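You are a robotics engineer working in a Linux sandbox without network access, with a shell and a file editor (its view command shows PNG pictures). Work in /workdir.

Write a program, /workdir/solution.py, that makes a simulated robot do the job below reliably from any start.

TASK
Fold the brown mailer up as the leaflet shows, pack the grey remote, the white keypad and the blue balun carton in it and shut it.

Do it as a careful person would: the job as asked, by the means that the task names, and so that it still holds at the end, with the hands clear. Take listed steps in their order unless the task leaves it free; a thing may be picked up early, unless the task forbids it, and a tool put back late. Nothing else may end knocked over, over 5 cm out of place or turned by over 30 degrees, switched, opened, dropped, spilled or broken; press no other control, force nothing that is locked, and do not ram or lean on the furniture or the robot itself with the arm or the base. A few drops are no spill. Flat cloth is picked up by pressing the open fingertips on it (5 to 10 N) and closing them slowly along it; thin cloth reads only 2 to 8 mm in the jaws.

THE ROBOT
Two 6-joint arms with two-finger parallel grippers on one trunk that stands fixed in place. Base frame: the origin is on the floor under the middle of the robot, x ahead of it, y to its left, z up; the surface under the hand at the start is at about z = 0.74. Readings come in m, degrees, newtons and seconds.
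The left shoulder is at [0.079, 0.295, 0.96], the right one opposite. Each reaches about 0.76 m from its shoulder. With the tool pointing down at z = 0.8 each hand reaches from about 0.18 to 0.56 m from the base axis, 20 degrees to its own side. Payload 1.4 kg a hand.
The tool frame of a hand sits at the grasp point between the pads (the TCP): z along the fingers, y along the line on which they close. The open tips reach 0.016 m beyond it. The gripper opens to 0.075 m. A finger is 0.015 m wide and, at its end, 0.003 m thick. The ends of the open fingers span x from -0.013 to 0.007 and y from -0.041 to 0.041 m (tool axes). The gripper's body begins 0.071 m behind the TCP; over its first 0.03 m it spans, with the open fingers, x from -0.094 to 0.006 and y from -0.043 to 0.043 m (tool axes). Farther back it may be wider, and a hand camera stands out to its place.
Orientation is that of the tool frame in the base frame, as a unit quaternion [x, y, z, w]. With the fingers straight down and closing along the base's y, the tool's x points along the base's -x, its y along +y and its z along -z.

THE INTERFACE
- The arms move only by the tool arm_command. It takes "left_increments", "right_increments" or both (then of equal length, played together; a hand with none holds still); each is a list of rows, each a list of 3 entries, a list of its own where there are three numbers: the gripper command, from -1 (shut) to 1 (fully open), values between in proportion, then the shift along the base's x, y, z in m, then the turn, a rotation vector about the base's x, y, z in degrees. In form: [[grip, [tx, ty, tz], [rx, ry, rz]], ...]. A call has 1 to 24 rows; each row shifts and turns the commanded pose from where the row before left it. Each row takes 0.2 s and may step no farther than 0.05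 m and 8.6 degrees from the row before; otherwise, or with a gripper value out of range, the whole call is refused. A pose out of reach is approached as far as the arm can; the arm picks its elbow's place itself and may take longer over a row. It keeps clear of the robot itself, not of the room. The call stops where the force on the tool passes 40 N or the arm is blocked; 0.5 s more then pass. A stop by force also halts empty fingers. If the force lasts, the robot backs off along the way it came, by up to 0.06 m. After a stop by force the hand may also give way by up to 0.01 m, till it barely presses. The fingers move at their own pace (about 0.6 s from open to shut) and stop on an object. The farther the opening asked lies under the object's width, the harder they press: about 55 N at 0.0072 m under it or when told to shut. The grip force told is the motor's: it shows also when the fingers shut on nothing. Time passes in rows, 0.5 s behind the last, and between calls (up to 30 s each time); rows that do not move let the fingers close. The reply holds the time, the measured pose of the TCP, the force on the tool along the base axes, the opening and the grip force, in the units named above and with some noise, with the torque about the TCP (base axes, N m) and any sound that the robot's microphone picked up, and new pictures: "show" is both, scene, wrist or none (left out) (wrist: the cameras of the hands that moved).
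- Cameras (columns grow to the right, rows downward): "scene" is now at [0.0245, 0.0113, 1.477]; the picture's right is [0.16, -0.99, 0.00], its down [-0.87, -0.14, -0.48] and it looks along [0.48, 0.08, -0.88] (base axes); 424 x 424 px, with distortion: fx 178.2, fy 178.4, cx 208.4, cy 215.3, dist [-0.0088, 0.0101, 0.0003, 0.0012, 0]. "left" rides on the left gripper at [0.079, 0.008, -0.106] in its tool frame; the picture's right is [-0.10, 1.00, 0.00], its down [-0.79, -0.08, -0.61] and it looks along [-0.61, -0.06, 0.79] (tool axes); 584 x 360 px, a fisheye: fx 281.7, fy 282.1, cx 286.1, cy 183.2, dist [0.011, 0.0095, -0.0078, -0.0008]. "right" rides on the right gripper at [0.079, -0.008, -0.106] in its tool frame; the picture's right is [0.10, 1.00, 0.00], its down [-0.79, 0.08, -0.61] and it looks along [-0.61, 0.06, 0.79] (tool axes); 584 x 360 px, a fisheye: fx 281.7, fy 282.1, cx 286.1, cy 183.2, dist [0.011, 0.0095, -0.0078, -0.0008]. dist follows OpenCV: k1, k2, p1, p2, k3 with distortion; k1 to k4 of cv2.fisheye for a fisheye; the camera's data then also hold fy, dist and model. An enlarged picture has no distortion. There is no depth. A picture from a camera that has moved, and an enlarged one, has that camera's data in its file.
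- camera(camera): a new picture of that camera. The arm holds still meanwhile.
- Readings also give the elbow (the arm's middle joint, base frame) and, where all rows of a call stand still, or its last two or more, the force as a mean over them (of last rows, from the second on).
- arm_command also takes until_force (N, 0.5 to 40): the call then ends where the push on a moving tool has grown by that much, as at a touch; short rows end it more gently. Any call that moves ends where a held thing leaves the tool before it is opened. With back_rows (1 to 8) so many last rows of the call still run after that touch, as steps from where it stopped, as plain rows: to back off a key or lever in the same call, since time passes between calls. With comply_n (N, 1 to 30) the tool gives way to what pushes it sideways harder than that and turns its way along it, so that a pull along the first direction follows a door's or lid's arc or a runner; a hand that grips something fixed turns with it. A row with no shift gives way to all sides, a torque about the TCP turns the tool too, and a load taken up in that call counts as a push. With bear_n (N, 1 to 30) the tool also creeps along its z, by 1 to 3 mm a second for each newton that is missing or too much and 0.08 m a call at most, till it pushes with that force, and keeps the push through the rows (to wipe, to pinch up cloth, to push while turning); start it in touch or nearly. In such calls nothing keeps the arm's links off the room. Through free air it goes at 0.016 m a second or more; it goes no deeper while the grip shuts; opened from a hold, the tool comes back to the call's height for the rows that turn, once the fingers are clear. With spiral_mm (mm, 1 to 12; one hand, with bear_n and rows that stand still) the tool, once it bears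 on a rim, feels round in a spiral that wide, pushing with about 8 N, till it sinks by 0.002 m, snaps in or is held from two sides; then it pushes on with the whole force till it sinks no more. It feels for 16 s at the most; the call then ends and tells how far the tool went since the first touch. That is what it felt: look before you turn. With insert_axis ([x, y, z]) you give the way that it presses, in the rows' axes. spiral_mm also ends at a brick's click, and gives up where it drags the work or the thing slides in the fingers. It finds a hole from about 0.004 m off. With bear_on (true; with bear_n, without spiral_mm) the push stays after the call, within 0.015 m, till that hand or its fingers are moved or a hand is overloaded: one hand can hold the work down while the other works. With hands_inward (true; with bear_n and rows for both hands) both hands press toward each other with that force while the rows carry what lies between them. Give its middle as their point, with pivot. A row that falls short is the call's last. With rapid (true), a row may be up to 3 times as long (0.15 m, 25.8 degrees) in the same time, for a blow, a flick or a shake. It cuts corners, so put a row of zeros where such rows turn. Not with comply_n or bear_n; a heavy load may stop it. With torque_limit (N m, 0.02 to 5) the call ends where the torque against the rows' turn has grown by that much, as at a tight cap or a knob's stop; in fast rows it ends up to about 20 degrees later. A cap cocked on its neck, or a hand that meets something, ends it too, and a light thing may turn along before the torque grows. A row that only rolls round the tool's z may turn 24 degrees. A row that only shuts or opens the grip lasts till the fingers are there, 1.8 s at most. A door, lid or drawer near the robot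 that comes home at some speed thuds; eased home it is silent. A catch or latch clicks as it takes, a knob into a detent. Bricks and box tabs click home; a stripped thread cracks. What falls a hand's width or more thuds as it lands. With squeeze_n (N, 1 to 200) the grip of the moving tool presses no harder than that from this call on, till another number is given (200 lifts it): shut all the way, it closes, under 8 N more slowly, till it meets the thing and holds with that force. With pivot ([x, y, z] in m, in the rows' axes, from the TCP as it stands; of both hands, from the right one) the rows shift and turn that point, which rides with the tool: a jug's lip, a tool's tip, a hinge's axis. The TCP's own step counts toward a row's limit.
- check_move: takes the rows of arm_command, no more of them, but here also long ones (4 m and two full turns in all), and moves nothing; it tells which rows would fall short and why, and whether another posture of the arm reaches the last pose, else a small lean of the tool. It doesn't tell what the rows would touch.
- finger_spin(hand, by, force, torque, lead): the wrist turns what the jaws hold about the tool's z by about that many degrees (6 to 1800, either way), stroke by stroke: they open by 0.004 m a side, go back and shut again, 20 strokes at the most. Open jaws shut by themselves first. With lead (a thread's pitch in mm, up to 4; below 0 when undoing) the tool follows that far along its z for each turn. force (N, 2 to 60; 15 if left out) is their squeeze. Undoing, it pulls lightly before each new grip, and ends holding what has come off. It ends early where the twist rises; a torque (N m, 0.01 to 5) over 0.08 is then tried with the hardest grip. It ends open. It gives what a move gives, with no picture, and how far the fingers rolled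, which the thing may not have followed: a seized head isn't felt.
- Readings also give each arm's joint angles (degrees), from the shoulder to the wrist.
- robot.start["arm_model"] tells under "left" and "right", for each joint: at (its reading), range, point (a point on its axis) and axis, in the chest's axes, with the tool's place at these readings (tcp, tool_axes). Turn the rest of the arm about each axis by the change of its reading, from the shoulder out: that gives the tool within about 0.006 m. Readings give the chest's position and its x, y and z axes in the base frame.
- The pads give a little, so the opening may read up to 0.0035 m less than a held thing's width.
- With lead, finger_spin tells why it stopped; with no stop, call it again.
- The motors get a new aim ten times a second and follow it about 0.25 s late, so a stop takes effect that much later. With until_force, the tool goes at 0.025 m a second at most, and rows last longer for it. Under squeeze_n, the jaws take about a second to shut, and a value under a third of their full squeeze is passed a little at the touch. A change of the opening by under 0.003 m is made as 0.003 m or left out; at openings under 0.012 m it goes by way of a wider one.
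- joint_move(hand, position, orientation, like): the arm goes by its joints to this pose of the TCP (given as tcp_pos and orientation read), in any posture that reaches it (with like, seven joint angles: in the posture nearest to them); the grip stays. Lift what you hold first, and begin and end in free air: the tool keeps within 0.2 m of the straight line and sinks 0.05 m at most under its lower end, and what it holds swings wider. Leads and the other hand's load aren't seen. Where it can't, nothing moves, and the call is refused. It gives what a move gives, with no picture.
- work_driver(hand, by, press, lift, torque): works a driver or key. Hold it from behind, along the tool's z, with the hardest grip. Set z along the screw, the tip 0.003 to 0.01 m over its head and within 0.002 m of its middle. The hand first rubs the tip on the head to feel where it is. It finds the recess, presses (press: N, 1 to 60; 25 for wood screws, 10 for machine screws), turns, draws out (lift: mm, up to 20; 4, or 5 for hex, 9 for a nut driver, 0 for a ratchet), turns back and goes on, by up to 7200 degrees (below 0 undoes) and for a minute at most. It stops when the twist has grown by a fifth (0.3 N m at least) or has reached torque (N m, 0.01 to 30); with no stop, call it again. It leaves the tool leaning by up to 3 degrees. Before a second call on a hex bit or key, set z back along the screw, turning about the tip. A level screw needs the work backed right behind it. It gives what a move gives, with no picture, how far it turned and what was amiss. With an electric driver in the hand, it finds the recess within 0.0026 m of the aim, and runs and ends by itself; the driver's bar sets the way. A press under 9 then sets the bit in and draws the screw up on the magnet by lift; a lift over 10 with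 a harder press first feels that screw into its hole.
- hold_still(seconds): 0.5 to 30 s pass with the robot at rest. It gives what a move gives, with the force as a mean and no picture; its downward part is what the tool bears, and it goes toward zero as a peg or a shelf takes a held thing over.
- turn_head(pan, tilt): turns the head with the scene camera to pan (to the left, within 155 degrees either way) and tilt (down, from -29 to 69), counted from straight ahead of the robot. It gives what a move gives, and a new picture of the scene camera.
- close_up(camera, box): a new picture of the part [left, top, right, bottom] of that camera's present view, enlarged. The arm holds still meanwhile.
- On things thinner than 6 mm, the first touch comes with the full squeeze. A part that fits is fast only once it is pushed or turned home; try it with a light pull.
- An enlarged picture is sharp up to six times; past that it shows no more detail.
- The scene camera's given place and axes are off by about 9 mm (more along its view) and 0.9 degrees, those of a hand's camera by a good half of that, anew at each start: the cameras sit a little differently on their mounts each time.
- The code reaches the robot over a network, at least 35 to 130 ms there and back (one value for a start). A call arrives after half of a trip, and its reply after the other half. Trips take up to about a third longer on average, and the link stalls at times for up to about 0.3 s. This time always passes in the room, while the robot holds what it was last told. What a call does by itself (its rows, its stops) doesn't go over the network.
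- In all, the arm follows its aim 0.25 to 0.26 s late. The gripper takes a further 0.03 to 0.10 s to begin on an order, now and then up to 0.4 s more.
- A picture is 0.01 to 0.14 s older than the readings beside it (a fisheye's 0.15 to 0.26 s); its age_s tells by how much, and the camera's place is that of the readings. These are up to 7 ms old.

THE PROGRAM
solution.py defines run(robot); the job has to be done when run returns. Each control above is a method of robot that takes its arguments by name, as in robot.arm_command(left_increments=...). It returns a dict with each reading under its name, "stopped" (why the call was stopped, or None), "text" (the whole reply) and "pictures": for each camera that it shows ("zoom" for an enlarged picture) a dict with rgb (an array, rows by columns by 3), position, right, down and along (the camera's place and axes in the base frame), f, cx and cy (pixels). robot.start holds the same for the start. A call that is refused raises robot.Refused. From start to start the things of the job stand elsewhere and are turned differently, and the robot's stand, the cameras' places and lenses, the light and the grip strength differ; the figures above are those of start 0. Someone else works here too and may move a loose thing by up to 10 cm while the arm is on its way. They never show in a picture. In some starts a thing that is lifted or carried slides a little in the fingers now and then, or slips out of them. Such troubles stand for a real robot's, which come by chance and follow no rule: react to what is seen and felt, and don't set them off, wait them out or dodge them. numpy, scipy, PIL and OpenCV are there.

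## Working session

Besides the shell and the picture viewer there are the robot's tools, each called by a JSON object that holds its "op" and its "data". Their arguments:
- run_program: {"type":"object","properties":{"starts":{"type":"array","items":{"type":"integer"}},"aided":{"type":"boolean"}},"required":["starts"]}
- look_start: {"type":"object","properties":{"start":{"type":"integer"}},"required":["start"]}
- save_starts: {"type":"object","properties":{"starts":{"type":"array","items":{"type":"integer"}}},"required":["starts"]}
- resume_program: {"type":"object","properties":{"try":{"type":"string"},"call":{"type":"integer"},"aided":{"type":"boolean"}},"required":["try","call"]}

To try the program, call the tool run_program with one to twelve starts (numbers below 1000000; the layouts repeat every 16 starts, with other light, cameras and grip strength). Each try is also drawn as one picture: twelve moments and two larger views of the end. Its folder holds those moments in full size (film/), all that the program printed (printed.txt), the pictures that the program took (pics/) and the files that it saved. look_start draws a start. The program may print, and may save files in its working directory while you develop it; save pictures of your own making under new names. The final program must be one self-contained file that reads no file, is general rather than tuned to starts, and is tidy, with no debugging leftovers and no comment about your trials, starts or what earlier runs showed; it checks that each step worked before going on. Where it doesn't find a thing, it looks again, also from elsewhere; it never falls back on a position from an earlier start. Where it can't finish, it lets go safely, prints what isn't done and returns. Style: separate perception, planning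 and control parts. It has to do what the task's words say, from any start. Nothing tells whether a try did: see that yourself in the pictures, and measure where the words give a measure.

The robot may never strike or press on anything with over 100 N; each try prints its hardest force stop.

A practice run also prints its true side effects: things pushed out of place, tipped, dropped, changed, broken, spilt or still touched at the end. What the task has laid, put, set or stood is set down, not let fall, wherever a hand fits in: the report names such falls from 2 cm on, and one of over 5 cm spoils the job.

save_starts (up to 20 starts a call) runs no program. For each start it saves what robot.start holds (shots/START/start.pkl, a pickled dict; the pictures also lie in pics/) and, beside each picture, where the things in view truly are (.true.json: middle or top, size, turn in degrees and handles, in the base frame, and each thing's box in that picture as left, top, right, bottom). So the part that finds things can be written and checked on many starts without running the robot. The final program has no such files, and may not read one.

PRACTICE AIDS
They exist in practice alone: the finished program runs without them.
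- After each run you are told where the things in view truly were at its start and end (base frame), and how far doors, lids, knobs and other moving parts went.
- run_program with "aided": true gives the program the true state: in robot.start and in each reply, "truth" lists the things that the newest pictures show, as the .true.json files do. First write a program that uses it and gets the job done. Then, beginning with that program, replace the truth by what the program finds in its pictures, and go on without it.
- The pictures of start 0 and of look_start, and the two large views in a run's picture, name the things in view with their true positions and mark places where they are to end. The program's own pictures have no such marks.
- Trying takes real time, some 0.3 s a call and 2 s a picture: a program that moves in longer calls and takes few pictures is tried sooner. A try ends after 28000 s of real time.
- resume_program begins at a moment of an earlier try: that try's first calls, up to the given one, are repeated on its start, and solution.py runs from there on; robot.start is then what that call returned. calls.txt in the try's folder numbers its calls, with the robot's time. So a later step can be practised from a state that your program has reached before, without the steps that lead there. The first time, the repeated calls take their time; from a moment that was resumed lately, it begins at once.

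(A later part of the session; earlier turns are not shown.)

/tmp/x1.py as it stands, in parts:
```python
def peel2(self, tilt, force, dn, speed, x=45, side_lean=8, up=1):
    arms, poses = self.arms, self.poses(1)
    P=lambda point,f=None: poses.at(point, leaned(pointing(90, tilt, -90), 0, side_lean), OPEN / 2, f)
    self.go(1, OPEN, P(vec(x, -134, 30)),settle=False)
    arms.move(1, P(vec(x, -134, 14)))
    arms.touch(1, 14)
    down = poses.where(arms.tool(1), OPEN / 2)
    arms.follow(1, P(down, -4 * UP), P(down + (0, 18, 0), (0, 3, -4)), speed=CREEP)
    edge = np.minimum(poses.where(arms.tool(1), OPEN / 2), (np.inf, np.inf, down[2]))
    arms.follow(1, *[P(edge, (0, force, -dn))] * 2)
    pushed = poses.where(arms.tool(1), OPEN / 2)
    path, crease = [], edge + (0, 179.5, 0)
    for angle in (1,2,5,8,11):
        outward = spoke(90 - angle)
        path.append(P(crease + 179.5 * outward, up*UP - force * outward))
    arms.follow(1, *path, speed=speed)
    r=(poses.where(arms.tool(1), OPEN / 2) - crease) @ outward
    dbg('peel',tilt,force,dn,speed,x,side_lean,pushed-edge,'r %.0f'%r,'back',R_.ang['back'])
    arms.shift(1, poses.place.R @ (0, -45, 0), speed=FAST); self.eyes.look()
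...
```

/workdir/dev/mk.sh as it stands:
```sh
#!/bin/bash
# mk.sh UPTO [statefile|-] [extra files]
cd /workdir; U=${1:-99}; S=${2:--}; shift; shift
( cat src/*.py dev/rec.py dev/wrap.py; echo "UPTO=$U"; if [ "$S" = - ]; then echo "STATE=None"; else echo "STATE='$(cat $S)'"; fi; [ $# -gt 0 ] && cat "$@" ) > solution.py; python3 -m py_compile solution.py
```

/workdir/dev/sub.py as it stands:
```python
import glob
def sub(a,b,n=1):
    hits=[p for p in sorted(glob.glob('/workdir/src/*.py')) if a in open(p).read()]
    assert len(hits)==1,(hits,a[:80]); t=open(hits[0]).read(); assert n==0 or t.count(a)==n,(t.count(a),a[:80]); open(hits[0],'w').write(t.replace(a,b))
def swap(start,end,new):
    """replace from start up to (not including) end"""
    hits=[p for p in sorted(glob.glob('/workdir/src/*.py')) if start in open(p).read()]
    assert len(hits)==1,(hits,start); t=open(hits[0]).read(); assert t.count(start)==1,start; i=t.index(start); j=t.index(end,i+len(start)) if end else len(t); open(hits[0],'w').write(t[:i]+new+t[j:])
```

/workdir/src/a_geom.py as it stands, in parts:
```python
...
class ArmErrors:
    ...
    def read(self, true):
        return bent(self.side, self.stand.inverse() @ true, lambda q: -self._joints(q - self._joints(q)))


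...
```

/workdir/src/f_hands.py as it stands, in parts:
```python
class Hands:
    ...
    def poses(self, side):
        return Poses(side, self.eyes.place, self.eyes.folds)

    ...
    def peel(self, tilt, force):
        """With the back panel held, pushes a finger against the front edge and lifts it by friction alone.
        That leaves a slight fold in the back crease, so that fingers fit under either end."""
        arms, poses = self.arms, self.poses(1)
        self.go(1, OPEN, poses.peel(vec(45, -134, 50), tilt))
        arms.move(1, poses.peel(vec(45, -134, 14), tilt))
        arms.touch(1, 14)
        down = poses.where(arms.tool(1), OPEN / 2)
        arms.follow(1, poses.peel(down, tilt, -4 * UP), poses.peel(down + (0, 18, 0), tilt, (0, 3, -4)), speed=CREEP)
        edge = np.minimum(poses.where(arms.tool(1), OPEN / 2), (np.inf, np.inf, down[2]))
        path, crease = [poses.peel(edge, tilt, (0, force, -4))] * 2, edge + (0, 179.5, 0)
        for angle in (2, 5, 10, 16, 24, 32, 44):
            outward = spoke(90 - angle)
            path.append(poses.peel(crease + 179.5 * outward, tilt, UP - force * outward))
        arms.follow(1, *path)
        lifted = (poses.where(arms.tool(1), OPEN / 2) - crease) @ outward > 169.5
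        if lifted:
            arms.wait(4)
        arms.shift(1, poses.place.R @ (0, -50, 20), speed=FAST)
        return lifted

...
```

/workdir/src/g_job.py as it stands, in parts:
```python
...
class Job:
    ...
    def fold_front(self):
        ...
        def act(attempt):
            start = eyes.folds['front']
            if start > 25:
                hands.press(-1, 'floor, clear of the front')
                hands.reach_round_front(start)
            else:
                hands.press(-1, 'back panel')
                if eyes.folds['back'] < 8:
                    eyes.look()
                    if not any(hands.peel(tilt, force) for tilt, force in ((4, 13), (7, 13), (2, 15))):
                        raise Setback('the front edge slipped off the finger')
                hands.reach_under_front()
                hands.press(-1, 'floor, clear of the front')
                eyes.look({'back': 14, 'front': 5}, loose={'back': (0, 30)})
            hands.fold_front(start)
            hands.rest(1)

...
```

```bash
cd /workdir; cat src/d3_fold_poses.py src/c5_eyes.py; cat dev/wrap.py dev/rec.py
```

```text
# ---------------------------------------------------------------------------
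# Planning: the hands' poses at the mailer. They are given for the right hand; the left one's are their mirror images.
# A force (N) is what the finger is to press with: the soft arm is aimed that much beyond the card.
# ---------------------------------------------------------------------------

def leaned(R, to_front, to_right):
    return turn((0, to_right, 0)) @ turn((to_front, 0, 0)) @ R


def blended(first, second, share):
    return turn(np.clip(share, 0, 1) * turn_vector(second @ first.T)) @ first


HOLDS = {'back panel': ((15, 92), 60, leaned(pointing(150, 0), 0, 25), 26),
         'floor, clear of the front': ((45, 18), 60, leaned(pointing(110, 0), 0, 15), 28),
         'floor, clear of the lid': ((30, -8), 110, leaned(pointing(180, 0), 10, 8), 24),
         'side flap': ((178, -8), 90, leaned(pointing(90, 0), 25, 18), 24)}
ROLL_PATH = [(150, 100, 45, 69, 20), (105, 110, 45, 69, 20), (75, 104, 45, 69, 20), (53, 84, 45, 65, 20), (50, 66, 26, 55, 25),
             (54, 46, 12, 46, 30), (62, 26, -4, 41, 35), (70, 21, -12, 39, 38), (76, 21, -10, 32, 40), (81, 21, -7, 25, 40),
             (86, 21, -4, 17, 40), (89, 21, 0, 12, 40)]


class Poses:
    def __init__(self, side, place, folds):
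        self.side, self.place, self.folds = side, place, folds
        self.mirror = vec(side, 1, 1)
        self.lid = panel_frames(place, folds)['lid']

    def tip(self, jaw):
        return vec(0, jaw * self.side, TIP)

    def where(self, tool, jaw=0.0, frame=None):
        """The place of a fingertip, in the terms of at()."""
        return self.mirror * (frame or self.place).inverse()(tool(self.tip(jaw)))

    def at(self, point, R, jaw=0.0, force=None, frame=None):
        """The pose that puts the tip of the finger that stands at jaw on the tool's y on a point."""
        frame, R = frame or self.place, self.mirror[:, None] * R * (1, self.side, 1)
        tool = frame @ Pose(R, self.mirror * point - R @ self.tip(jaw))
        return tool if force is None else leaning(self.side, tool, frame.R @ (self.mirror * force), self.tip(jaw))

    def peel(self, point, tilt, force=None):
        """One of the open fingers against the front edge of the blank."""
        return self.at(point, leaned(pointing(90, tilt, -90), 0, 8), OPEN / 2, force)

    def front(self, angle, radius=47, force=0, rise=0, x=72):
        """Opening and pose with one finger under the front wall and the other over it."""
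        gap = np.interp(angle, (60, 148), (55, 35))
        R = blended(pointing(105, 50, -90), leaned(pointing(90, 0, -90), np.interp(angle, (70, 148), (20, 0)), 20), (angle - 10) / 60)
        push = spoke(-angle)
        point = vec(x, -HALF_DEPTH, 1.5 + rise) + radius * spoke(90 - angle) - 2 * push
        return gap, self.at(point, R, gap / 2, force * push)

    def under_floor(self, angle, force=0):
        """The same finger as it lifts front and floor about the back crease."""
        point = vec(62, HALF_DEPTH, 0) + 145 * spoke(90 - angle)
        return self.at(point, pointing(105, 50, -90), 27.5, force * spoke(-angle))

    def under_lid(self, angle, force=0, x=68, lower=0):
        """The open fingers round the lid's edge while the back wall rises."""
        push, z = spoke(angle), pointing(180 - np.interp(angle, (16, 60, 100), (12, -5, -12)), 60)[:, 2]
        y = unit(push - z * (push @ z))
        below = max(2, z @ push / z[0] * (87 - x)) + lower
        point = vec(x, HALF_DEPTH, 0) + 122 * spoke(angle - 90) - below * push
        return self.at(point, np.column_stack([np.cross(y, z), y, z]), -30, force * push)

    def behind_lid(self, angle, force=0, x=72, off=0):
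        """The shut fingers behind the lid while the back wall is bent on past upright."""
        azimuth, tilt, behind = (np.interp(angle, (55, 75, 100, 145), values)
                                 for values in ((199, 203, 205, 200), (58, 55, 50, 45), (9, 6, 5, 5)))
        radius = np.interp(angle, (75, 120), (118, 80))
        point = vec(x, HALF_DEPTH, 0) + radius * spoke(angle - 90) - (behind + off) * spoke(angle)
        return self.at(point, pointing(azimuth, tilt, 90), force=force * spoke(angle))

    def behind_wing(self, angle, force=0, x=122, off=6):
        """The shut fingers behind the flat wing, to set the back wall upright."""
        point = vec(x, HALF_DEPTH, 0) + 135 * spoke(angle - 90) - off * spoke(angle)
        return self.at(point, pointing(170, 45), force=force * spoke(angle))

    def front_wall(self, angle=89, rise=0, x=35):
        """The fingers astride the front wall."""
        R = leaned(pointing(180, 38), 90 - angle, 0)
        return self.at(vec(x, -HALF_DEPTH, 1.5) + (36 + rise) * spoke(90 - angle) + TIP * R[:, 2], R)

    def tipped(self, angle):
        """The mailer's place when this hand rolls it onto its own side's edge, so that the other side lifts."""
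        edge = Pose(None, (self.side * HALF_WIDTH, 0, 0))
        return self.place @ edge @ Pose(turn((0, self.side * angle, 0))) @ edge.inverse()

    def ear(self, wall, angle, force=0, radius=36, off=6):
        """The shut fingers behind the ear of the front or back wall."""
        end, upright, height = (1, 86, 20) if wall == 'back' else (-1, 88, 28)
        up, inward, right = vec(0, end * cos(upright), sin(upright)), vec(0, -end * sin(upright), cos(upright)), vec(1, 0, 0)
        push = inward * cos(angle) - right * sin(angle)
        point = vec(94.8, end * HALF_DEPTH, 1.5) + height * up + radius * (right * cos(angle) + inward * sin(angle)) - off * push
        if wall == 'back':
            R = pointing(np.interp(angle, (0, 60, 100, 148), (190, 160, 132, 120)), np.interp(angle, (0, 148), (50, 40)), 90)
        else:
            R = leaned(pointing(15, 0), np.interp(angle, (0, 90, 148), (20, 5, -8)), 20)
        return self.at(point, R, force=force * push)

    def flap(self, x, z, to_right=50, force=None):
        """The shut fingers at the side flap."""
        return self.at(vec(x, -12, z), leaned(pointing(90, 0), 20, to_right), force=force)

    def outer_wall(self, angle, force=3):
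        push = vec(-sin(angle), 0, cos(angle))
        return self.flap(HALF_WIDTH + 52 * cos(angle) + 4 * sin(angle), 1.5 + 52 * sin(angle) - 3 * cos(angle), force=force * push)

    def roll(self, x, z, to_right, gap, to_front, force=None):
        """Opening and pose with the inner finger on the side flap, to roll it over the ears."""
        point = vec(x, np.interp(to_front, (20, 40, 50), (-12, 20, 32)), z)
        return gap, self.at(point, leaned(pointing(90, 0), to_front, to_right), gap / 2, force)

    def packing(self, z, x=0, y=6):
        """The hand with an item lengthwise over the mailer; it leans away from the upright lid."""
        R = leaned(pointing(180, 0), 14, 0)
        return self.at(vec(x, y, z) + TIP * R[:, 2], R)

    def lid_edge(self, x, along, inward, gap, slant, out=0, force=None):
        """Opening and pose with the fingers in the lid's plane, astride it; along and inward count from its hinge."""
        z, across = vec(-sin(slant), -cos(slant), 0), vec(cos(slant), -sin(slant), 0)
        point = vec(x, 123.4 + along, 1.5 + inward) - out * z
        return gap, self.at(point, np.column_stack([across, np.cross(z, across), z]), gap / 2, force, self.lid)

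    def tuck(self, angle, force):
        push = spoke(angle)
        _, along, inward = 48 * spoke(angle - 90) - 2 * push
        return self.lid_edge(25, LID_LENGTH + along, inward, 56, 50, force=force * push)

    def wing(self, angle, force=0, radius=35, off=5):
        """The shut fingers behind the lid's wing."""
        lid, push = self.place.inverse() @ self.lid, vec(-sin(angle), 0, cos(angle))
        point = vec(87.1, 178.4, 1.5) + radius * vec(cos(angle), 0, sin(angle)) - off * push
        R = pointing(np.interp(angle, (0, 60, 100, 170), (185, 168, 150, 128)), np.interp(angle, (0, 100, 170), (55, 64, 70)), 90)
        return self.at(lid(point), R, force=force * lid.R @ push)

    def lid_corner(self, angle, down=0, forward=0, gap=18, rise=0, behind=0, to_front=None):
        """Opening and pose with the fingers astride the corner of lid and tuck, as the lid comes down."""
        to_front = np.interp(angle, (0, 55, 68, 90), (-12, 12, 12, -6)) if to_front is None else to_front
        from_corner = 17 * sin(90 - to_front + angle - 68) / sin(68)
        point = LID_HINGE + (5, behind + 1.5, rise + 2) + (110.5 - from_corner) * spoke(angle) + 1.5 * spoke(angle - 90)
        R = leaned(pointing(180, 35), to_front, 0)
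        return gap, self.at(point, R, np.sign(R[1, 1]) * gap / 2, vec(0, -forward, -down))

    def on_lid(self, angle, force=0, down=0, along=62, off=3):
        """The shut fingers on the outside of the lid."""
        point = LID_HINGE + along * spoke(angle) + off * spoke(angle - 90)
        R = leaned(pointing(180, 30), np.interp(angle, (30, 90), (-5, 5)), 0)
        return self.at(point, R, force=force * spoke(angle + 90) - down * UP)

    def on_tuck(self, lid, tuck, force=0, off=3):
        """The shut fingers on the outside of the tuck."""
        point = LID_HINGE + LID_LENGTH * spoke(lid) + 40 * spoke(lid + tuck) + off * spoke(lid + tuck - 90)
        return self.at(point, pointing(140, 55, 90), force=force * spoke(lid + tuck + 90))


def back_in_reach(place):
    """Whether the arms can fold the back wall where the mailer lies."""
    (x, y), _, R, _ = HOLDS['side flap']
    margins = [joint_margin(-1, Poses(-1, place, {}).behind_lid(43, x=x)) for x in (72, 190)]
    return min(*margins, joint_margin(1, Poses(1, place, {}).at(vec(x, y, 0), R))) > 10 and norm(place.p - BACK_PLACE.p) < 45


# ---------------------------------------------------------------------------
# Perception: what is known of the scene
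# ---------------------------------------------------------------------------

WHOLE_TABLE = np.array([(300, 540, TABLE_Z), (300, -640, TABLE_Z), (800, 0, TABLE_Z)])


class Eyes:
    """Takes the pictures and keeps what they last showed of the mailer, the items and the table."""

    def __init__(self, robot, arms):
        self.robot, self.arms = robot, arms
        self.mounts = {s: arms.read_tool(s).inverse() @ given_camera(robot.start['pictures'][HAND_NAME[s]]) for s in SIDES}
        self.head, self.correction = None, Pose()
        self.place, self.folds, self.set_folds = None, dict.fromkeys(FOLD_NAMES, 0.0), {}
        self.items, self.plan, self.free = {}, None, None

    def turn_head(self, pan=0, tilt=60):
        self.head = View(self.robot.turn_head(pan=pan, tilt=tilt)['pictures']['scene'])

    def _balls(self, side, margin):
        return arm_balls(side, self.arms.tool(side), self.arms.gap(side)) + (0, 0, 0, margin)

    def scene_view(self, points, margin):
        """An enlarged picture of the head's camera that takes in these points and a margin round them."""
        camera, size = self.head.camera @ self.correction, self.head.light.shape[0]
        pixels = self.head.pixels(points, camera)
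        half = np.ptp(pixels, axis=0).max() / 2 + margin * self.head.focus[0] / norm(points.mean(0) - camera.p)
        half = np.clip(half, size / 13, size / 2 - 1)
        middle = np.clip((pixels.min(0) + pixels.max(0)) / 2, half, size - 1 - half)
        picture = self.robot.close_up(camera='scene', box=[int(v) for v in (*(middle - half), *(middle + half))])['pictures']['zoom']
        return View(picture, given_camera(picture) @ self.correction, np.vstack([self._balls(s, 8) for s in SIDES]))

    def hand_view(self, side):
        self.arms.wait(1.0)
        picture = self.robot.camera(camera=HAND_NAME[side])['pictures'][HAND_NAME[side]]
        return View(picture, self.arms.tool(side) @ self.mounts[side], self._balls(side, -3)[:2 * len(FINGER_BALLS)])

    def find_blank(self):
        place = find_blank(self.scene_view(WHOLE_TABLE, 0))
        if place is None:
            raise Setback('the flat mailer is not to be seen')
        self.place = place
        self.look()

    def look(self, *outcomes, loose=None):
        """Fits the mailer to a new picture. Outcomes are folds that may have come about; loose ones have a range."""
        guesses = [{**self.folds, **outcome, **self.set_folds} for outcome in outcomes or [{}]]
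        corners = np.vstack([mailer_corners(self.place, folds) for folds in guesses])
        swaying = 'lid' if 'back' in self.set_folds else 'back'
        if self.folds['back'] > 8 and guesses[0]['lid'] < 45:
            loose = {swaying: (guesses[0][swaying] - 12, guesses[0][swaying] + 12), **(loose or {})}
        for far in (False, True):
            view = self.scene_view(corners, 150 if far else 40)
            place, folds, quality = Tracker(view).fit(self.place, guesses, loose or {}, far)
            if quality > 0.62:
                self.place, self.folds = flat_pose(*place.p[:2], place.yaw), {**folds, **self.set_folds}
                return view
        raise Setback('the mailer does not look as it should')

    def look_at_lid(self):
        """From above, a shut lid and one that has come up a little have much the same outline, so its edge is sought too."""
        edge = lid_angle(self.look({'lid': 90.0, 'tuck': 88.0}), self.place) or 0
        if edge > 87:
            self.folds['lid'] = 90.0
        else:
            self.look({'lid': 55.0, 'tuck': 58.0}, {'lid': 50.0, 'tuck': 85.0}, {'lid': 33.0, 'tuck': 75.0}, {'lid': np.clip(edge, 65, 80), 'tuck': 88.0})

    def settle_folds(self, folds):
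        """Notes folds that are locked from now on."""
        self.set_folds.update(folds)
        self.folds.update(folds)

    def calibrate(self, sightings):
        """Works out the errors of arms and cameras from the hands' views (side, read tool, view) of the flat blank."""
        for side in SIDES:
            self.mounts[side] = locate_mount([view for s, _, view in sightings if s == side], self.mounts[side])
        matched = []
        for side, tool, view in sightings:
            view.camera = self.arms.errors[side].true(tool) @ self.mounts[side]
            matched.append((side, tool, view, locate_camera(view, self.place)[1]))
        before, view = self.place, self.look()
        if norm(self.place.p - before.p) > 3 or abs(wrap(self.place.yaw - before.yaw)) > 1:
            raise Setback('the mailer was moved while the hands looked at it')
        errors, place, misfit = fit_arms(matched, self.mounts, self.place)
        if misfit > 1.0:
            raise Setback('the pictures of the hands do not agree')
        self.correction = self.correction @ view.camera.inverse() @ locate_camera(view, place)[0]
        self.place = place
        return errors

    def _note_item(self, item, place):
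        """Keeps an item's place, unless there is none or it lies within the folded mailer."""
        local = place and self.place.inverse()(place.p[None])
        if place is None or self.set_folds and (np.abs(local[0, :2]) < (HALF_WIDTH, HALF_DEPTH + 30)).all():
            return False
        on_blank = self.folds['front'] < 20 and on_card(local)
        self.items[item] = flat_pose(*place.p[:2], place.yaw, TABLE_Z + CARD * on_blank)
        return True

    def find_items(self, items):
        """Looks over the whole table for these items, and then closely at each. Gives the view of the table."""
        view = self.scene_view(WHOLE_TABLE, 0)
        for item in items:
            self.items.pop(item, None)
            for near, least in zip(rough_places(view, item), (0.62, 0.73, 0.73)):
                if self._note_item(item, find_item(self.scene_view(near[None], 150), item, near, least)):
                    break
        return view

    def survey(self):
        self.plan, self.free = free_table(self.find_items(ITEMS), self.items)

    def front_edge(self):
        """How far ahead the table's top begins."""
        return np.median(self.plan.xy[self.free.argmax(0), 0, 0][self.free.any(0)])

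    def item_below(self, side, item):
        """Looks with a hand's camera for an item near where it was seen."""
        return self._note_item(item, find_item(self.hand_view(side), item, self.items[item].p, 0.52))

    def item_in_sight(self, side, item):
        """Looks for an item all over the picture of a hand's camera."""
        view = self.hand_view(side)
        return any(self._note_item(item, find_item(view, item, near, least)) for near, least in zip(rough_places(view, item), (0.7, 0.75)))

    def look_inside(self):
        return contents(self.look(), self.place)

    def obstacles(self):
        points = [mailer_points(self.place, self.folds)]
        points += [place(footprint(item) + ITEM_HEIGHT * UP) for item, place in self.items.items()]
        return np.vstack(points + [fence_points(self.plan, self.free)])
import traceback as _tb, base64 as _b64, zlib as _zl, time as _time
def _short(n): return n if isinstance(n,str) else {'front ear':'fear','back ear':'bear'}.get(n[0],n[0])+'RL'[n[1]<0]
_TN={'remote':'grey remote','keypad':'white keypad','balun carton':'blue balun carton'}
def _fmt(a):
    if isinstance(a,Pose): return '(%.0f,%.0f,%.0f)'%(a.p[0],a.p[1],a.yaw)
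    if isinstance(a,float): return '%.0f'%a
    return '' if isinstance(a,(dict,list)) else str(a)
def _moved(c,name):
    f=getattr(c,name)
    def g(self,*a,**k):
        n0=R_.n
        try: out=f(self,*a,**k)
        except Setback as e: dbg('>',name,*map(_fmt,a),'#%d-%d'%(n0,R_.n),'SETBACK',str(e)[:110]); raise
        if R_.n>n0: dbg('>',name,*map(_fmt,a),'#%d-%d t%.0f'%(n0,R_.n,R_.t),_fmt(out) if isinstance(out,(bool,np.bool_)) else '')
        return out
    setattr(c,name,g)
for _n in [n for n in vars(Hands) if n[0]!='_' and n not in ('poses','room','go','rest','release','stand_aside','carry')]: _moved(Hands,_n)
_fit=Tracker.fit; _LOOKS=[]
def _fit2(self,place,guesses,ranges,far=False):
    P,f,q=_fit(self,place,guesses,ranges,far); t=R_.truth.get('brown mailer'); s=''
    names=[k for k in FOLD_NAMES if k in ranges or any(abs(g[k]-f[k])>6 for g in guesses) or (_short(k) in R_.fresh and abs(R_.ang[_short(k)]-f[k])>7)]
    if t:
        T=R_.box()
        if 'gauge' in _G and _G['gauge'] is not None: e=(_G['gauge']@T).inverse()@P; s='err %.0f,%.0f,%.1f'%(e.p[0],e.p[1],e.yaw)+(' tilt%d'%t['tilt'] if t['tilt']>1 else '')
    dbg('  look #%d'%R_.n,'FAR' if far else '',_fmt(P),'q%.2f'%q,s,' '.join('%s=%.0f'%(_short(k),f[k])+('/%.0f%s'%(R_.ang[_short(k)],'' if _short(k) in R_.fresh else '?') if _short(k) in R_.ang else '') for k in names))
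    v=self.view; _LOOKS.append(dict(n=R_.n,png=cv2.imencode('.png',v.rgb)[1],cam=(v.camera.R,v.camera.p),f=v.focus,c=v.centre,hidden=np.packbits(v.hidden),place=(place.R,place.p),guesses=guesses,ranges=ranges,far=far,out=(P.R,P.p,f,q),
        truth=t and _G.get('gauge') and ((_G['gauge']@T).R,(_G['gauge']@T).p),ang=dict(R_.ang),fresh=set(R_.fresh)))
    return P,f,q
Tracker.fit=_fit2; _G={}
_cal=Eyes.calibrate
def _cal2(self,s):
    out=_cal(self,s)
    if R_.truth: _G['gauge']=self.place@R_.box().inverse(); dbg('gauge',self.place.p-R_.box().p,_G['gauge'].yaw)
    return out
Eyes.calibrate=_cal2
_note=Eyes._note_item
def _note2(self,item,place):
    t=R_.truth.get(_TN[item]); s=''
    if t and place and _G.get('gauge'): T=_G['gauge']@flat_pose(1000*t['centre'][0],1000*t['centre'][1],t['yaw']+90); e=T.inverse()@place; s='err %.0f,%.0f,%.0f'%(e.p[0],e.p[1],wrap(e.yaw,180))
    if t and _G.get('gauge') is None: s=''
    old=self.__dict__.setdefault('_said',{}).get(item)
    if not place or not old or norm(old.p-place.p)>3: dbg('  item #%d'%R_.n,item,_fmt(place),s)
    self._said[item]=place
    return _note(self,item,place)
Eyes._note_item=_note2
_li=Eyes.look_inside
def _li2(self):
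    o=_li(self); dbg('  inside',[int(v) for v in o.values()]); return o
Eyes.look_inside=_li2
class _P(_pickle.Pickler):
    def persistent_id(s,o): return 'robot' if o is R_ else None
    def reducer_override(s,o):
        return (_make,(type(o).__name__,),o.__dict__) if type(o).__name__ in _CLS else NotImplemented
_CLS=('Pose','Arms','Eyes','Hands','Job','View','Plan','ArmErrors')
def _dump(o):
    if o is R_: return ('@robot',)
    if type(o).__name__ in _CLS:
        if id(o) in _seen: return ('@ref',id(o))
        _seen.add(id(o)); d=dict(o.__dict__)
        if isinstance(o,View): d={k:(np.zeros(v.shape[:2],bool) if k=='light' else v) for k,v in d.items() if k in('camera','focus','centre','fisheye','distortion','light')}
        if isinstance(o,Plan): d={k:(np.zeros(v.shape,bool) if k=='light' else v) for k,v in d.items() if k in('low','cell','xy','height','light')}
        if isinstance(o,Arms): d['reading']={k:v for k,v in d['reading'].items() if k not in('pictures','truth','text','arm_model')}
        return ('@obj',type(o).__name__,id(o),_dump(d))
    if isinstance(o,dict): return {k:_dump(v) for k,v in o.items()}
    if isinstance(o,(list,tuple)): return type(o)(_dump(v) for v in o)
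    return o
def _load(o,memo):
    if isinstance(o,tuple) and o and isinstance(o[0],str) and o[0][:1]=='@':
        if o[0]=='@robot': return R_
        if o[0]=='@ref': return memo[o[1]]
        x=memo[o[2]]=object.__new__(globals()[o[1]]); x.__dict__.update(_load(o[3],memo)); return x
    if isinstance(o,dict): return {k:_load(v,memo) for k,v in o.items()}
    if isinstance(o,(list,tuple)): return type(o)(_load(v,memo) for v in o)
    return o
def _save(job,k):
    global _seen; _seen=set()
    open('state_%d.b64'%R_.n,'wb').write(_b64.b64encode(_zl.compress(_pickle.dumps(_dump((k,job,_G,R_.n,R_.truth,R_.ang))))))
_insist=Job.insist
def _insist2(self,what,done,*a,**k):
    if not done(): _save(self,_G['k']); dbg('--',what,'#%d'%R_.n)
    return _insist(self,what,done,*a,**k)
Job.insist=_insist2
_print=print
def print(*a): dbg('PRINT',*a)
def run(robot):
    global R_,r,A
    R_=r=Rec(robot,STATE is None); k=0; t0=_time.process_time()
    try:
        if STATE:
            k,job,g,R_.n,tr,an=_load(_pickle.loads(_zl.decompress(_b64.b64decode(STATE))),{}); _G.update(g); R_.truth={**tr,**R_.truth}; R_.ang={**an,**R_.ang}
        else: job=Job(R_)
        A=job.arms
        if 'body' in globals(): return body(job)
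        for i,(name,step) in list(enumerate(job.steps()))[k:UPTO]:
            _G['k']=i; step()
        _save(job,UPTO); dbg('DONE #%d t%.0f cpu%.0f'%(R_.n,R_.t,_time.process_time()-t0)); _print('DONE')
    except Unfinished as e: dbg('UNFINISHED',e); _print('UNFINISHED',e); job.hands.withdraw()
    except Exception: dbg(_tb.format_exc()[-900:]); _print('CRASH')
    finally: R_.save(); _pickle.dump(_LOOKS,open('looks.pkl','wb'))


import pickle as _pickle
np.set_printoptions(precision=1, suppress=True, linewidth=200)
_LOG = open('log.txt', 'w')
def dbg(*a):
    _LOG.write(' '.join(('%.1f' % x) if isinstance(x, float) else str(x) for x in a) + '\n'); _LOG.flush()
_NAMES = {'front wall': 'front', 'back wall': 'back', 'lid': 'lid', 'tuck flap': 'tuck'}
for _s, _k in (('right', 'R'), ('left', 'L')):
    _NAMES.update({_s + ' front ear': 'fear' + _k, _s + ' back ear': 'bear' + _k, _s + ' outer wall': 'outer' + _k, _s + ' wall top': 'top' + _k, _s + ' inner wall': 'inner' + _k, _s + ' lid wing': 'wing' + _k})
class Rec:
    """dev wrapper: keeps truth, logs stops and saves a record of calls"""
    def __init__(s, robot, fresh=True):
        s._r = robot; s.Refused = robot.Refused; s.truth = {}; s.ang = {}; s.calls = []; s.n = 0; s.t = 0; s.fresh = set()
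        s.start = dict(robot.start); s._take('start', {}, robot.start)
    def _take(s, name, kw, r):
        s.t = r.get('time_s', s.t)
        if r.get('truth'): s.fresh = set()
        for t in r.get('truth', []) or []:
            n = t['name'].replace('brown mailer ', ''); s.truth[n] = t
            if 'now' in t: s.ang[_NAMES.get(n, n)] = t['now']; s.fresh.add(_NAMES.get(n, n))
        if r.get('stopped') and 'until_force' not in kw: dbg('  STOP', s.n, r['stopped'][:90])
        for k, v in r.items():
            if k not in ('text', 'stopped') and (isinstance(v, str) or 'sound' in k) and 'times' not in k and 'stopped in' not in k and 'so far' not in k and k not in ('taken', 'stops so far') and s.__dict__.setdefault('notes', []).append(k) is None and (s.notes.count(k) < 4 or k == 'heard'): dbg('  NOTE', s.n, k, ':', str(v)[:150])
        s.calls.append(dict(n=s.n, name=name, kw=kw, ang=dict(s.ang), fresh=set(s.fresh), box=s.truth.get('brown mailer'),
                            r={k: v for k, v in r.items() if k not in ('pictures', 'text', 'truth', 'arm_model')}, pics=list(r.get('pictures', {}) or {}),
                            items={k: v for k, v in s.truth.items() if k in ('grey remote', 'white keypad', 'blue balun carton')}))
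    def __getattr__(s, name):
        f = getattr(s._r, name)
        def call(**kw):
            r = f(**kw); s.n += 1; s._take(name, kw, r); return r
        return call
    def save(s): _pickle.dump(s.calls, open('rec.pkl', 'wb'))
    def box(s):
        t = s.truth['brown mailer']; B = flat_pose(1000 * t['centre'][0], 1000 * t['centre'][1], t['yaw'])
        return B @ Pose(None, (0, -56.5 * (1 - cos(t['tilt'])), 0))
    def show(s, tag=''):
        t = s.truth.get('brown mailer')
        if t: dbg(tag, '#%d t%.0f' % (s.n, s.t), ' '.join('%s%s=%.0f' % (k, '' if k in s.fresh else '?', v) for k, v in s.ang.items() if abs(v) > 0.9), '| box', int(t['centre'][0] * 1000), int(t['centre'][1] * 1000), t['yaw'], ('tilt %s' % t['tilt']) if t['tilt'] else '')
    def zoom(s, X, half_mm):
        if 'scene' not in s.__dict__: s.scene = s.camera(camera='scene')['pictures']['scene']
        p = s.scene; d = np.array(X) / 1000 - p['position']; z = d @ p['along']
        u, v, h = p['cx'] + p['f'] * (d @ p['right']) / z, p['cy'] + p['f'] * (d @ p['down']) / z, p['f'] * half_mm / 1000 / z
        return s.close_up(camera='scene', box=[int(u - h), int(v - h), int(u + h), int(v + h)])
def side_angles(s, tag=''):
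    k='RL'[s<0]; dbg(tag,'#%d'%r.n,'outer',r.ang['outer'+k],'top',r.ang['top'+k],'inner',r.ang['inner'+k],'sum',r.ang['outer'+k]+r.ang['top'+k]+r.ang['inner'+k],'gap',A.gap(s),'F',r.box().R.T@A.force(s),A.reading.get('heard',''))
```

```bash
cd /workdir; sed -i 's/vec(x, -134, 30)),settle=False)/vec(x, -134, 50)),settle=False)/; s/h=job.hands; h.press(-1,.back panel.); job.eyes.look()$/h=job.hands; h.rest(1); h.press(-1,"back panel"); job.eyes.look()/' /tmp/x1.py; tail -8 /tmp/x1.py; dev/mk.sh 2 runs/095_start71/state_181.b64 /tmp/x1.py
```

```text
    arms.shift(1, poses.place.R @ (0, -45, 0), speed=FAST); self.eyes.look()
def body(job):
    h=job.hands; h.rest(1); h.press(-1,"back panel"); job.eyes.look()
    for v in VS:
        peel2(h,*v)
        if job.eyes.place.p[0]>456:
            h.rest(1); h.rest(-1); h.slide(drag_paths(job.eyes.place,*drag_stroke(job.eyes.place),200),20); job.eyes.look(); h.press(-1,'back panel'); job.eyes.look()
VS=[(t,f,d,s) for s in (25,60) for t in (4,7) for f in (13,18) for d in (4,10)]
```

{"op": "resume_program", "data": {"try": "095_start71", "call": 181, "aided": true}}

```text
start 71: the program ran to its end; ended at 447 s after 160 calls; force stops 0; side effects: spares box back is still touched; picture: runs/101_start71/film.png
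truly, at the start (base frame, m): brown mailer middle [0.397, -0.035, 0.741], turned -78.0 degrees; grey remote middle [0.336, 0.267, 0.748], turned 94.0 degrees; brown mailer inside top [0.401, -0.035, 0.743], turned -78.0 degrees; white keypad middle [0.355, -0.294, 0.748], turned -115.0 degrees; blue balun carton middle [0.345, -0.478, 0.748], turned -129.0 degrees; brown mailer left front ear middle [0.285, 0.063, 0.741], turned to -0.0 degrees (shut 90.0, open 0.0); brown mailer front wall middle [0.309, -0.054, 0.741], turned to 0.0 degrees (shut 90.0, open 0.0); brown mailer left outer wall middle [0.369, 0.094, 0.741], turned to -0.0 degrees (shut 90.0, open 0.0); brown mailer right inner wall middle [0.44, -0.236, 0.741], turned to 0.0 degrees (shut 90.0, open 0.0); brown mailer right front ear middle [0.335, -0.172, 0.741], turned to -0.0 degrees (shut 90.0, open 0.0); brown mailer left wall top middle [0.361, 0.13, 0.741], turned to 0.0 degrees (shut 90.0, open 0.0); brown mailer right wall top middle [0.432, -0.201, 0.741], turned to 0.0 degrees (shut 90.0, open 0.0); brown mailer left inner wall middle [0.354, 0.165, 0.741], turned to 0.0 degrees (shut 90.0, open 0.0); brown mailer right outer wall middle [0.425, -0.164, 0.741], turned to -0.0 degrees (shut 90.0, open 0.0); brown mailer left back ear middle [0.458, 0.101, 0.741], turned to 0.0 degrees (shut 90.0, open 0.0); brown mailer back wall middle [0.485, -0.016, 0.741], turned to -0.0 degrees (shut 90.0, open 0.0)
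truly, at the end (base frame, m): brown mailer middle [0.459, 0.02, 0.742], turned -58.0 degrees; grey remote middle [0.278, 0.28, 0.748], turned 136.0 degrees; brown mailer inside top [0.462, 0.022, 0.743], turned -58.0 degrees; white keypad middle [0.322, -0.331, 0.748], turned -119.0 degrees; brown mailer back wall middle [0.535, 0.067, 0.741], turned to 0.2 degrees (shut 90.0, open 0.0); brown mailer front wall middle [0.383, -0.028, 0.742], turned to 0.2 degrees (shut 90.0, open 0.0); brown mailer lid middle [0.61, 0.114, 0.741], turned to 0.0 degrees (shut 90.0, open 0.0); brown mailer left back ear middle [0.47, 0.168, 0.742], turned to 0.2 degrees (shut 90.0, open 0.0); brown mailer right front ear middle [0.448, -0.129, 0.742], turned to -0.1 degrees (shut 90.0, open 0.0); brown mailer left lid wing middle [0.551, 0.209, 0.742], turned to 0.2 degrees (shut 90.0, open 0.0); brown mailer left outer wall middle [0.389, 0.131, 0.742], turned to 0.2 degrees (shut 90.0, open 0.0); brown mailer right back ear middle [0.598, -0.035, 0.742], turned to 0.2 degrees (shut 90.0, open 0.0); brown mailer right outer wall middle [0.529, -0.092, 0.742], turned to 0.1 degrees (shut 90.0, open 0.0); brown mailer right lid wing middle [0.67, 0.02, 0.742], turned to 0.2 degrees (shut 90.0, open 0.0); brown mailer left wall top middle [0.369, 0.163, 0.742], turned to -0.2 degrees (shut 90.0, open 0.0); brown mailer left front ear middle [0.32, 0.074, 0.742], turned to -0.1 degrees (shut 90.0, open 0.0)
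truly, parts that move: brown mailer left front ear turns from 90 (shut) to 0 (open) degrees: -0 at the start, -0.1 to -0 on the way, -0.1 at the end; brown mailer front wall turns from 90 (shut) to 0 (open) degrees: 0 at the start, 0 to 4.2 on the way, 0.2 at the end; brown mailer left outer wall turns from 90 (shut) to 0 (open) degrees: -0 at the start, -0 to 1.3 on the way, 0.2 at the end; brown mailer right inner wall turns from 90 (shut) to 0 (open) degrees: 0 at the start, 0 to 0 on the way, -0 at the end; brown mailer right front ear turns from 90 (shut) to 0 (open) degrees: -0 at the start, -0.1 to 0.1 on the way, -0.1 at the end; brown mailer left wall top turns from 90 (shut) to 0 (open) degrees: 0 at the start, -0.2 to 0 on the way, -0.2 at the end; brown mailer right wall top turns from 90 (shut) to 0 (open) degrees: 0 at the start, -0.1 to 0 on the way, -0.1 at the end; brown mailer left inner wall turns from 90 (shut) to 0 (open) degrees: 0 at the start, 0 to 0.2 on the way, 0.2 at the end
```

```bash
cd /workdir; grep -v look runs/101_start71/log.txt | cut -c1-200 | tail -40
```

```text
> press -1 back panel #182-189 t246 
peel 4 13 4 25 45 8 [1.5 2.2 1.5] r 177 back 9.5
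peel 4 13 10 25 45 8 [0.4 1.6 1. ] r 178 back 9.4
peel 4 18 4 25 45 8 [3.7 4.4 1.7] r 174 back 9.6
peel 4 18 10 25 45 8 [0.8 2.2 1. ] r 174 back 9.5
peel 7 13 4 25 45 8 [1.1 2.2 1.8] r 177 back 9.4
peel 7 13 10 25 45 8 [-0.3  1.5  1.1] r 178 back 9.5
peel 7 18 4 25 45 8 [2.9 3.8 3.2] r 175 back 9.6
peel 7 18 10 25 45 8 [1.2 2.7 1.1] r 174 back 9.5
peel 4 13 4 60 45 8 [0.6 2.  2.2] r 178 back 9.5
peel 4 13 10 60 45 8 [0.1 1.9 0.7] r 177 back 9.6
peel 4 18 4 60 45 8 [0.9 2.8 1.2] r 176 back 9.5
peel 4 18 10 60 45 8 [0.5 2.8 1.2] r 176 back 9.6
> slide  20 #289-299 t394 
> press -1 back panel #300-308 t406 
peel 7 13 4 60 45 8 [0.4 1.9 1.2] r 177 back 9.7
peel 7 13 10 60 45 8 [-0.   1.8  1.2] r 178 back 9.4
peel 7 18 4 60 45 8 [2.1 2.9 3.2] r 176 back 9.9
peel 7 18 10 60 45 8 [1.5 2.5 1.2] r 174 back 9.6
```

View /workdir/runs/101_start71/film.png

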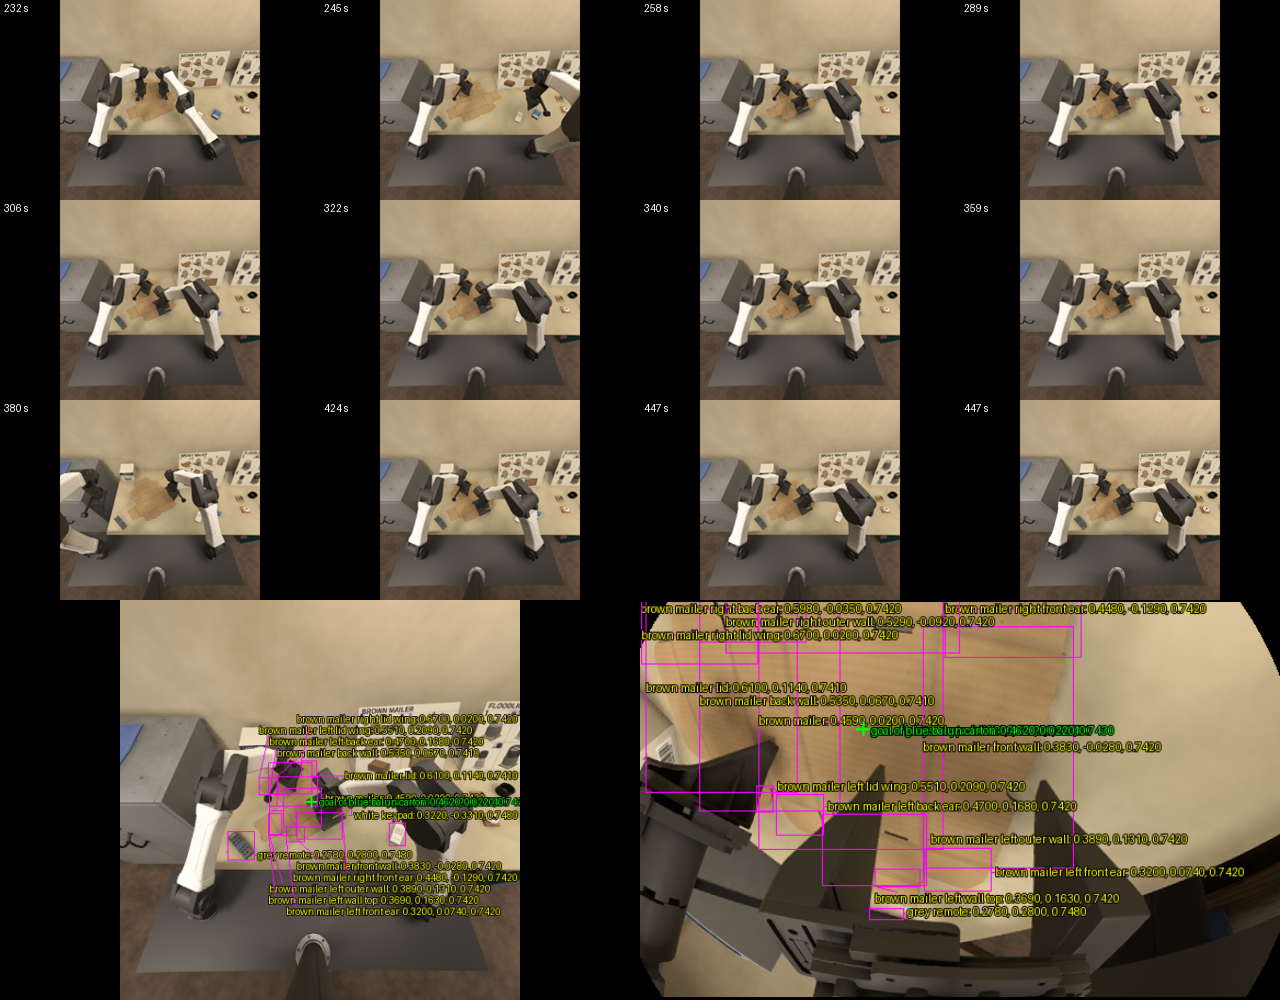

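```bash
cd /workdir; cat > /tmp/e.py <<'EOF'
exec(open('/workdir/dev/sub.py').read())
sub("""        path, crease = [poses.peel(edge, tilt, (0, force, -4))] * 2, edge + (0, 179.5, 0)
        for angle in (2, 5, 10, 16, 24, 32, 44):
""","""        path, crease = [poses.peel(edge, tilt, (0, force, -9))] * 2, edge + (0, 179.5, 0)
        for angle in (1, 2, 3.5, 5, 8, 11, 16, 24, 32, 44):
""")
sub("((4, 13), (7, 13), (2, 15))","((4, 15), (4, 18), (6, 14))")
EOF
python3 /tmp/e.py; dev/mk.sh 99; cat dev/s.py | head -40
```

```text
import sys,glob,re
pat=sys.argv[1] if len(sys.argv)>1 else sorted(glob.glob('/workdir/runs/*'))[-1].split('/')[-1][:3]
for d in sorted(glob.glob('/workdir/runs/%s*'%pat),key=lambda d:int(d.split('start')[-1])):
    try: t=open(d+'/log.txt').read().splitlines()
    except OSError: continue
    out=[];blocks=[]
    for l in t:
        if l.startswith('-- '): blocks.append([l])
        elif blocks: blocks[-1].append(l)
    for b in blocks:
        acts=[l.split()[1] for l in b if l.startswith('> ')]; rep={a:acts.count(a) for a in acts if acts.count(a)>(2 if a=='press' else 1) and a not in('pinch_wall','shift_mailer')}
        sb=[l.split('SETBACK')[1][:60] if 'SETBACK' in l else l[15:90] for l in b if 'SETBACK' in l or (l.startswith('PRINT') and not any('SETBACK' in m for m in b))]
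        qs=[float(x) for l in b for x in re.findall(r' q(\d\.\d+)',l)]; es=[max(abs(float(x)),abs(float(y))) for l in b if 'look' in l for x,y in re.findall(r'err (-?\d+),(-?\d+)',l)]
        ro=[int(y)-int(x) for l in b if 'roll_side' in l for x,y in re.findall(r'#(\d+)-(\d+)',l)]
        fs=[l[7:60] for l in b if 'STOP' in l and 'held thing' not in l]; miss=[l.split()[1] for l in b if l.startswith('  item') and 'None' in l]
        s=' '.join(['%s*%d'%kv for kv in rep.items()]+['!'+x.strip() for x in sb+fs]+(['q%.2f'%min(qs)] if qs and min(qs)<0.7 else [])+(['e%d'%max(es)] if es and max(es)>4 else [])+['roll%d'%x for x in ro if x>30]+(['miss%d'%len(miss)] if miss else []))
        if s: out.append('[%s: %s]'%(b[0][3:].replace(' out of the way',' stow').replace('the ',''),s))
    print(d.split('/')[-1],' '.join(out),'=>',t[-1][:100] if not t[-1].startswith('>') else t[-2][:100]) if t else 0
```

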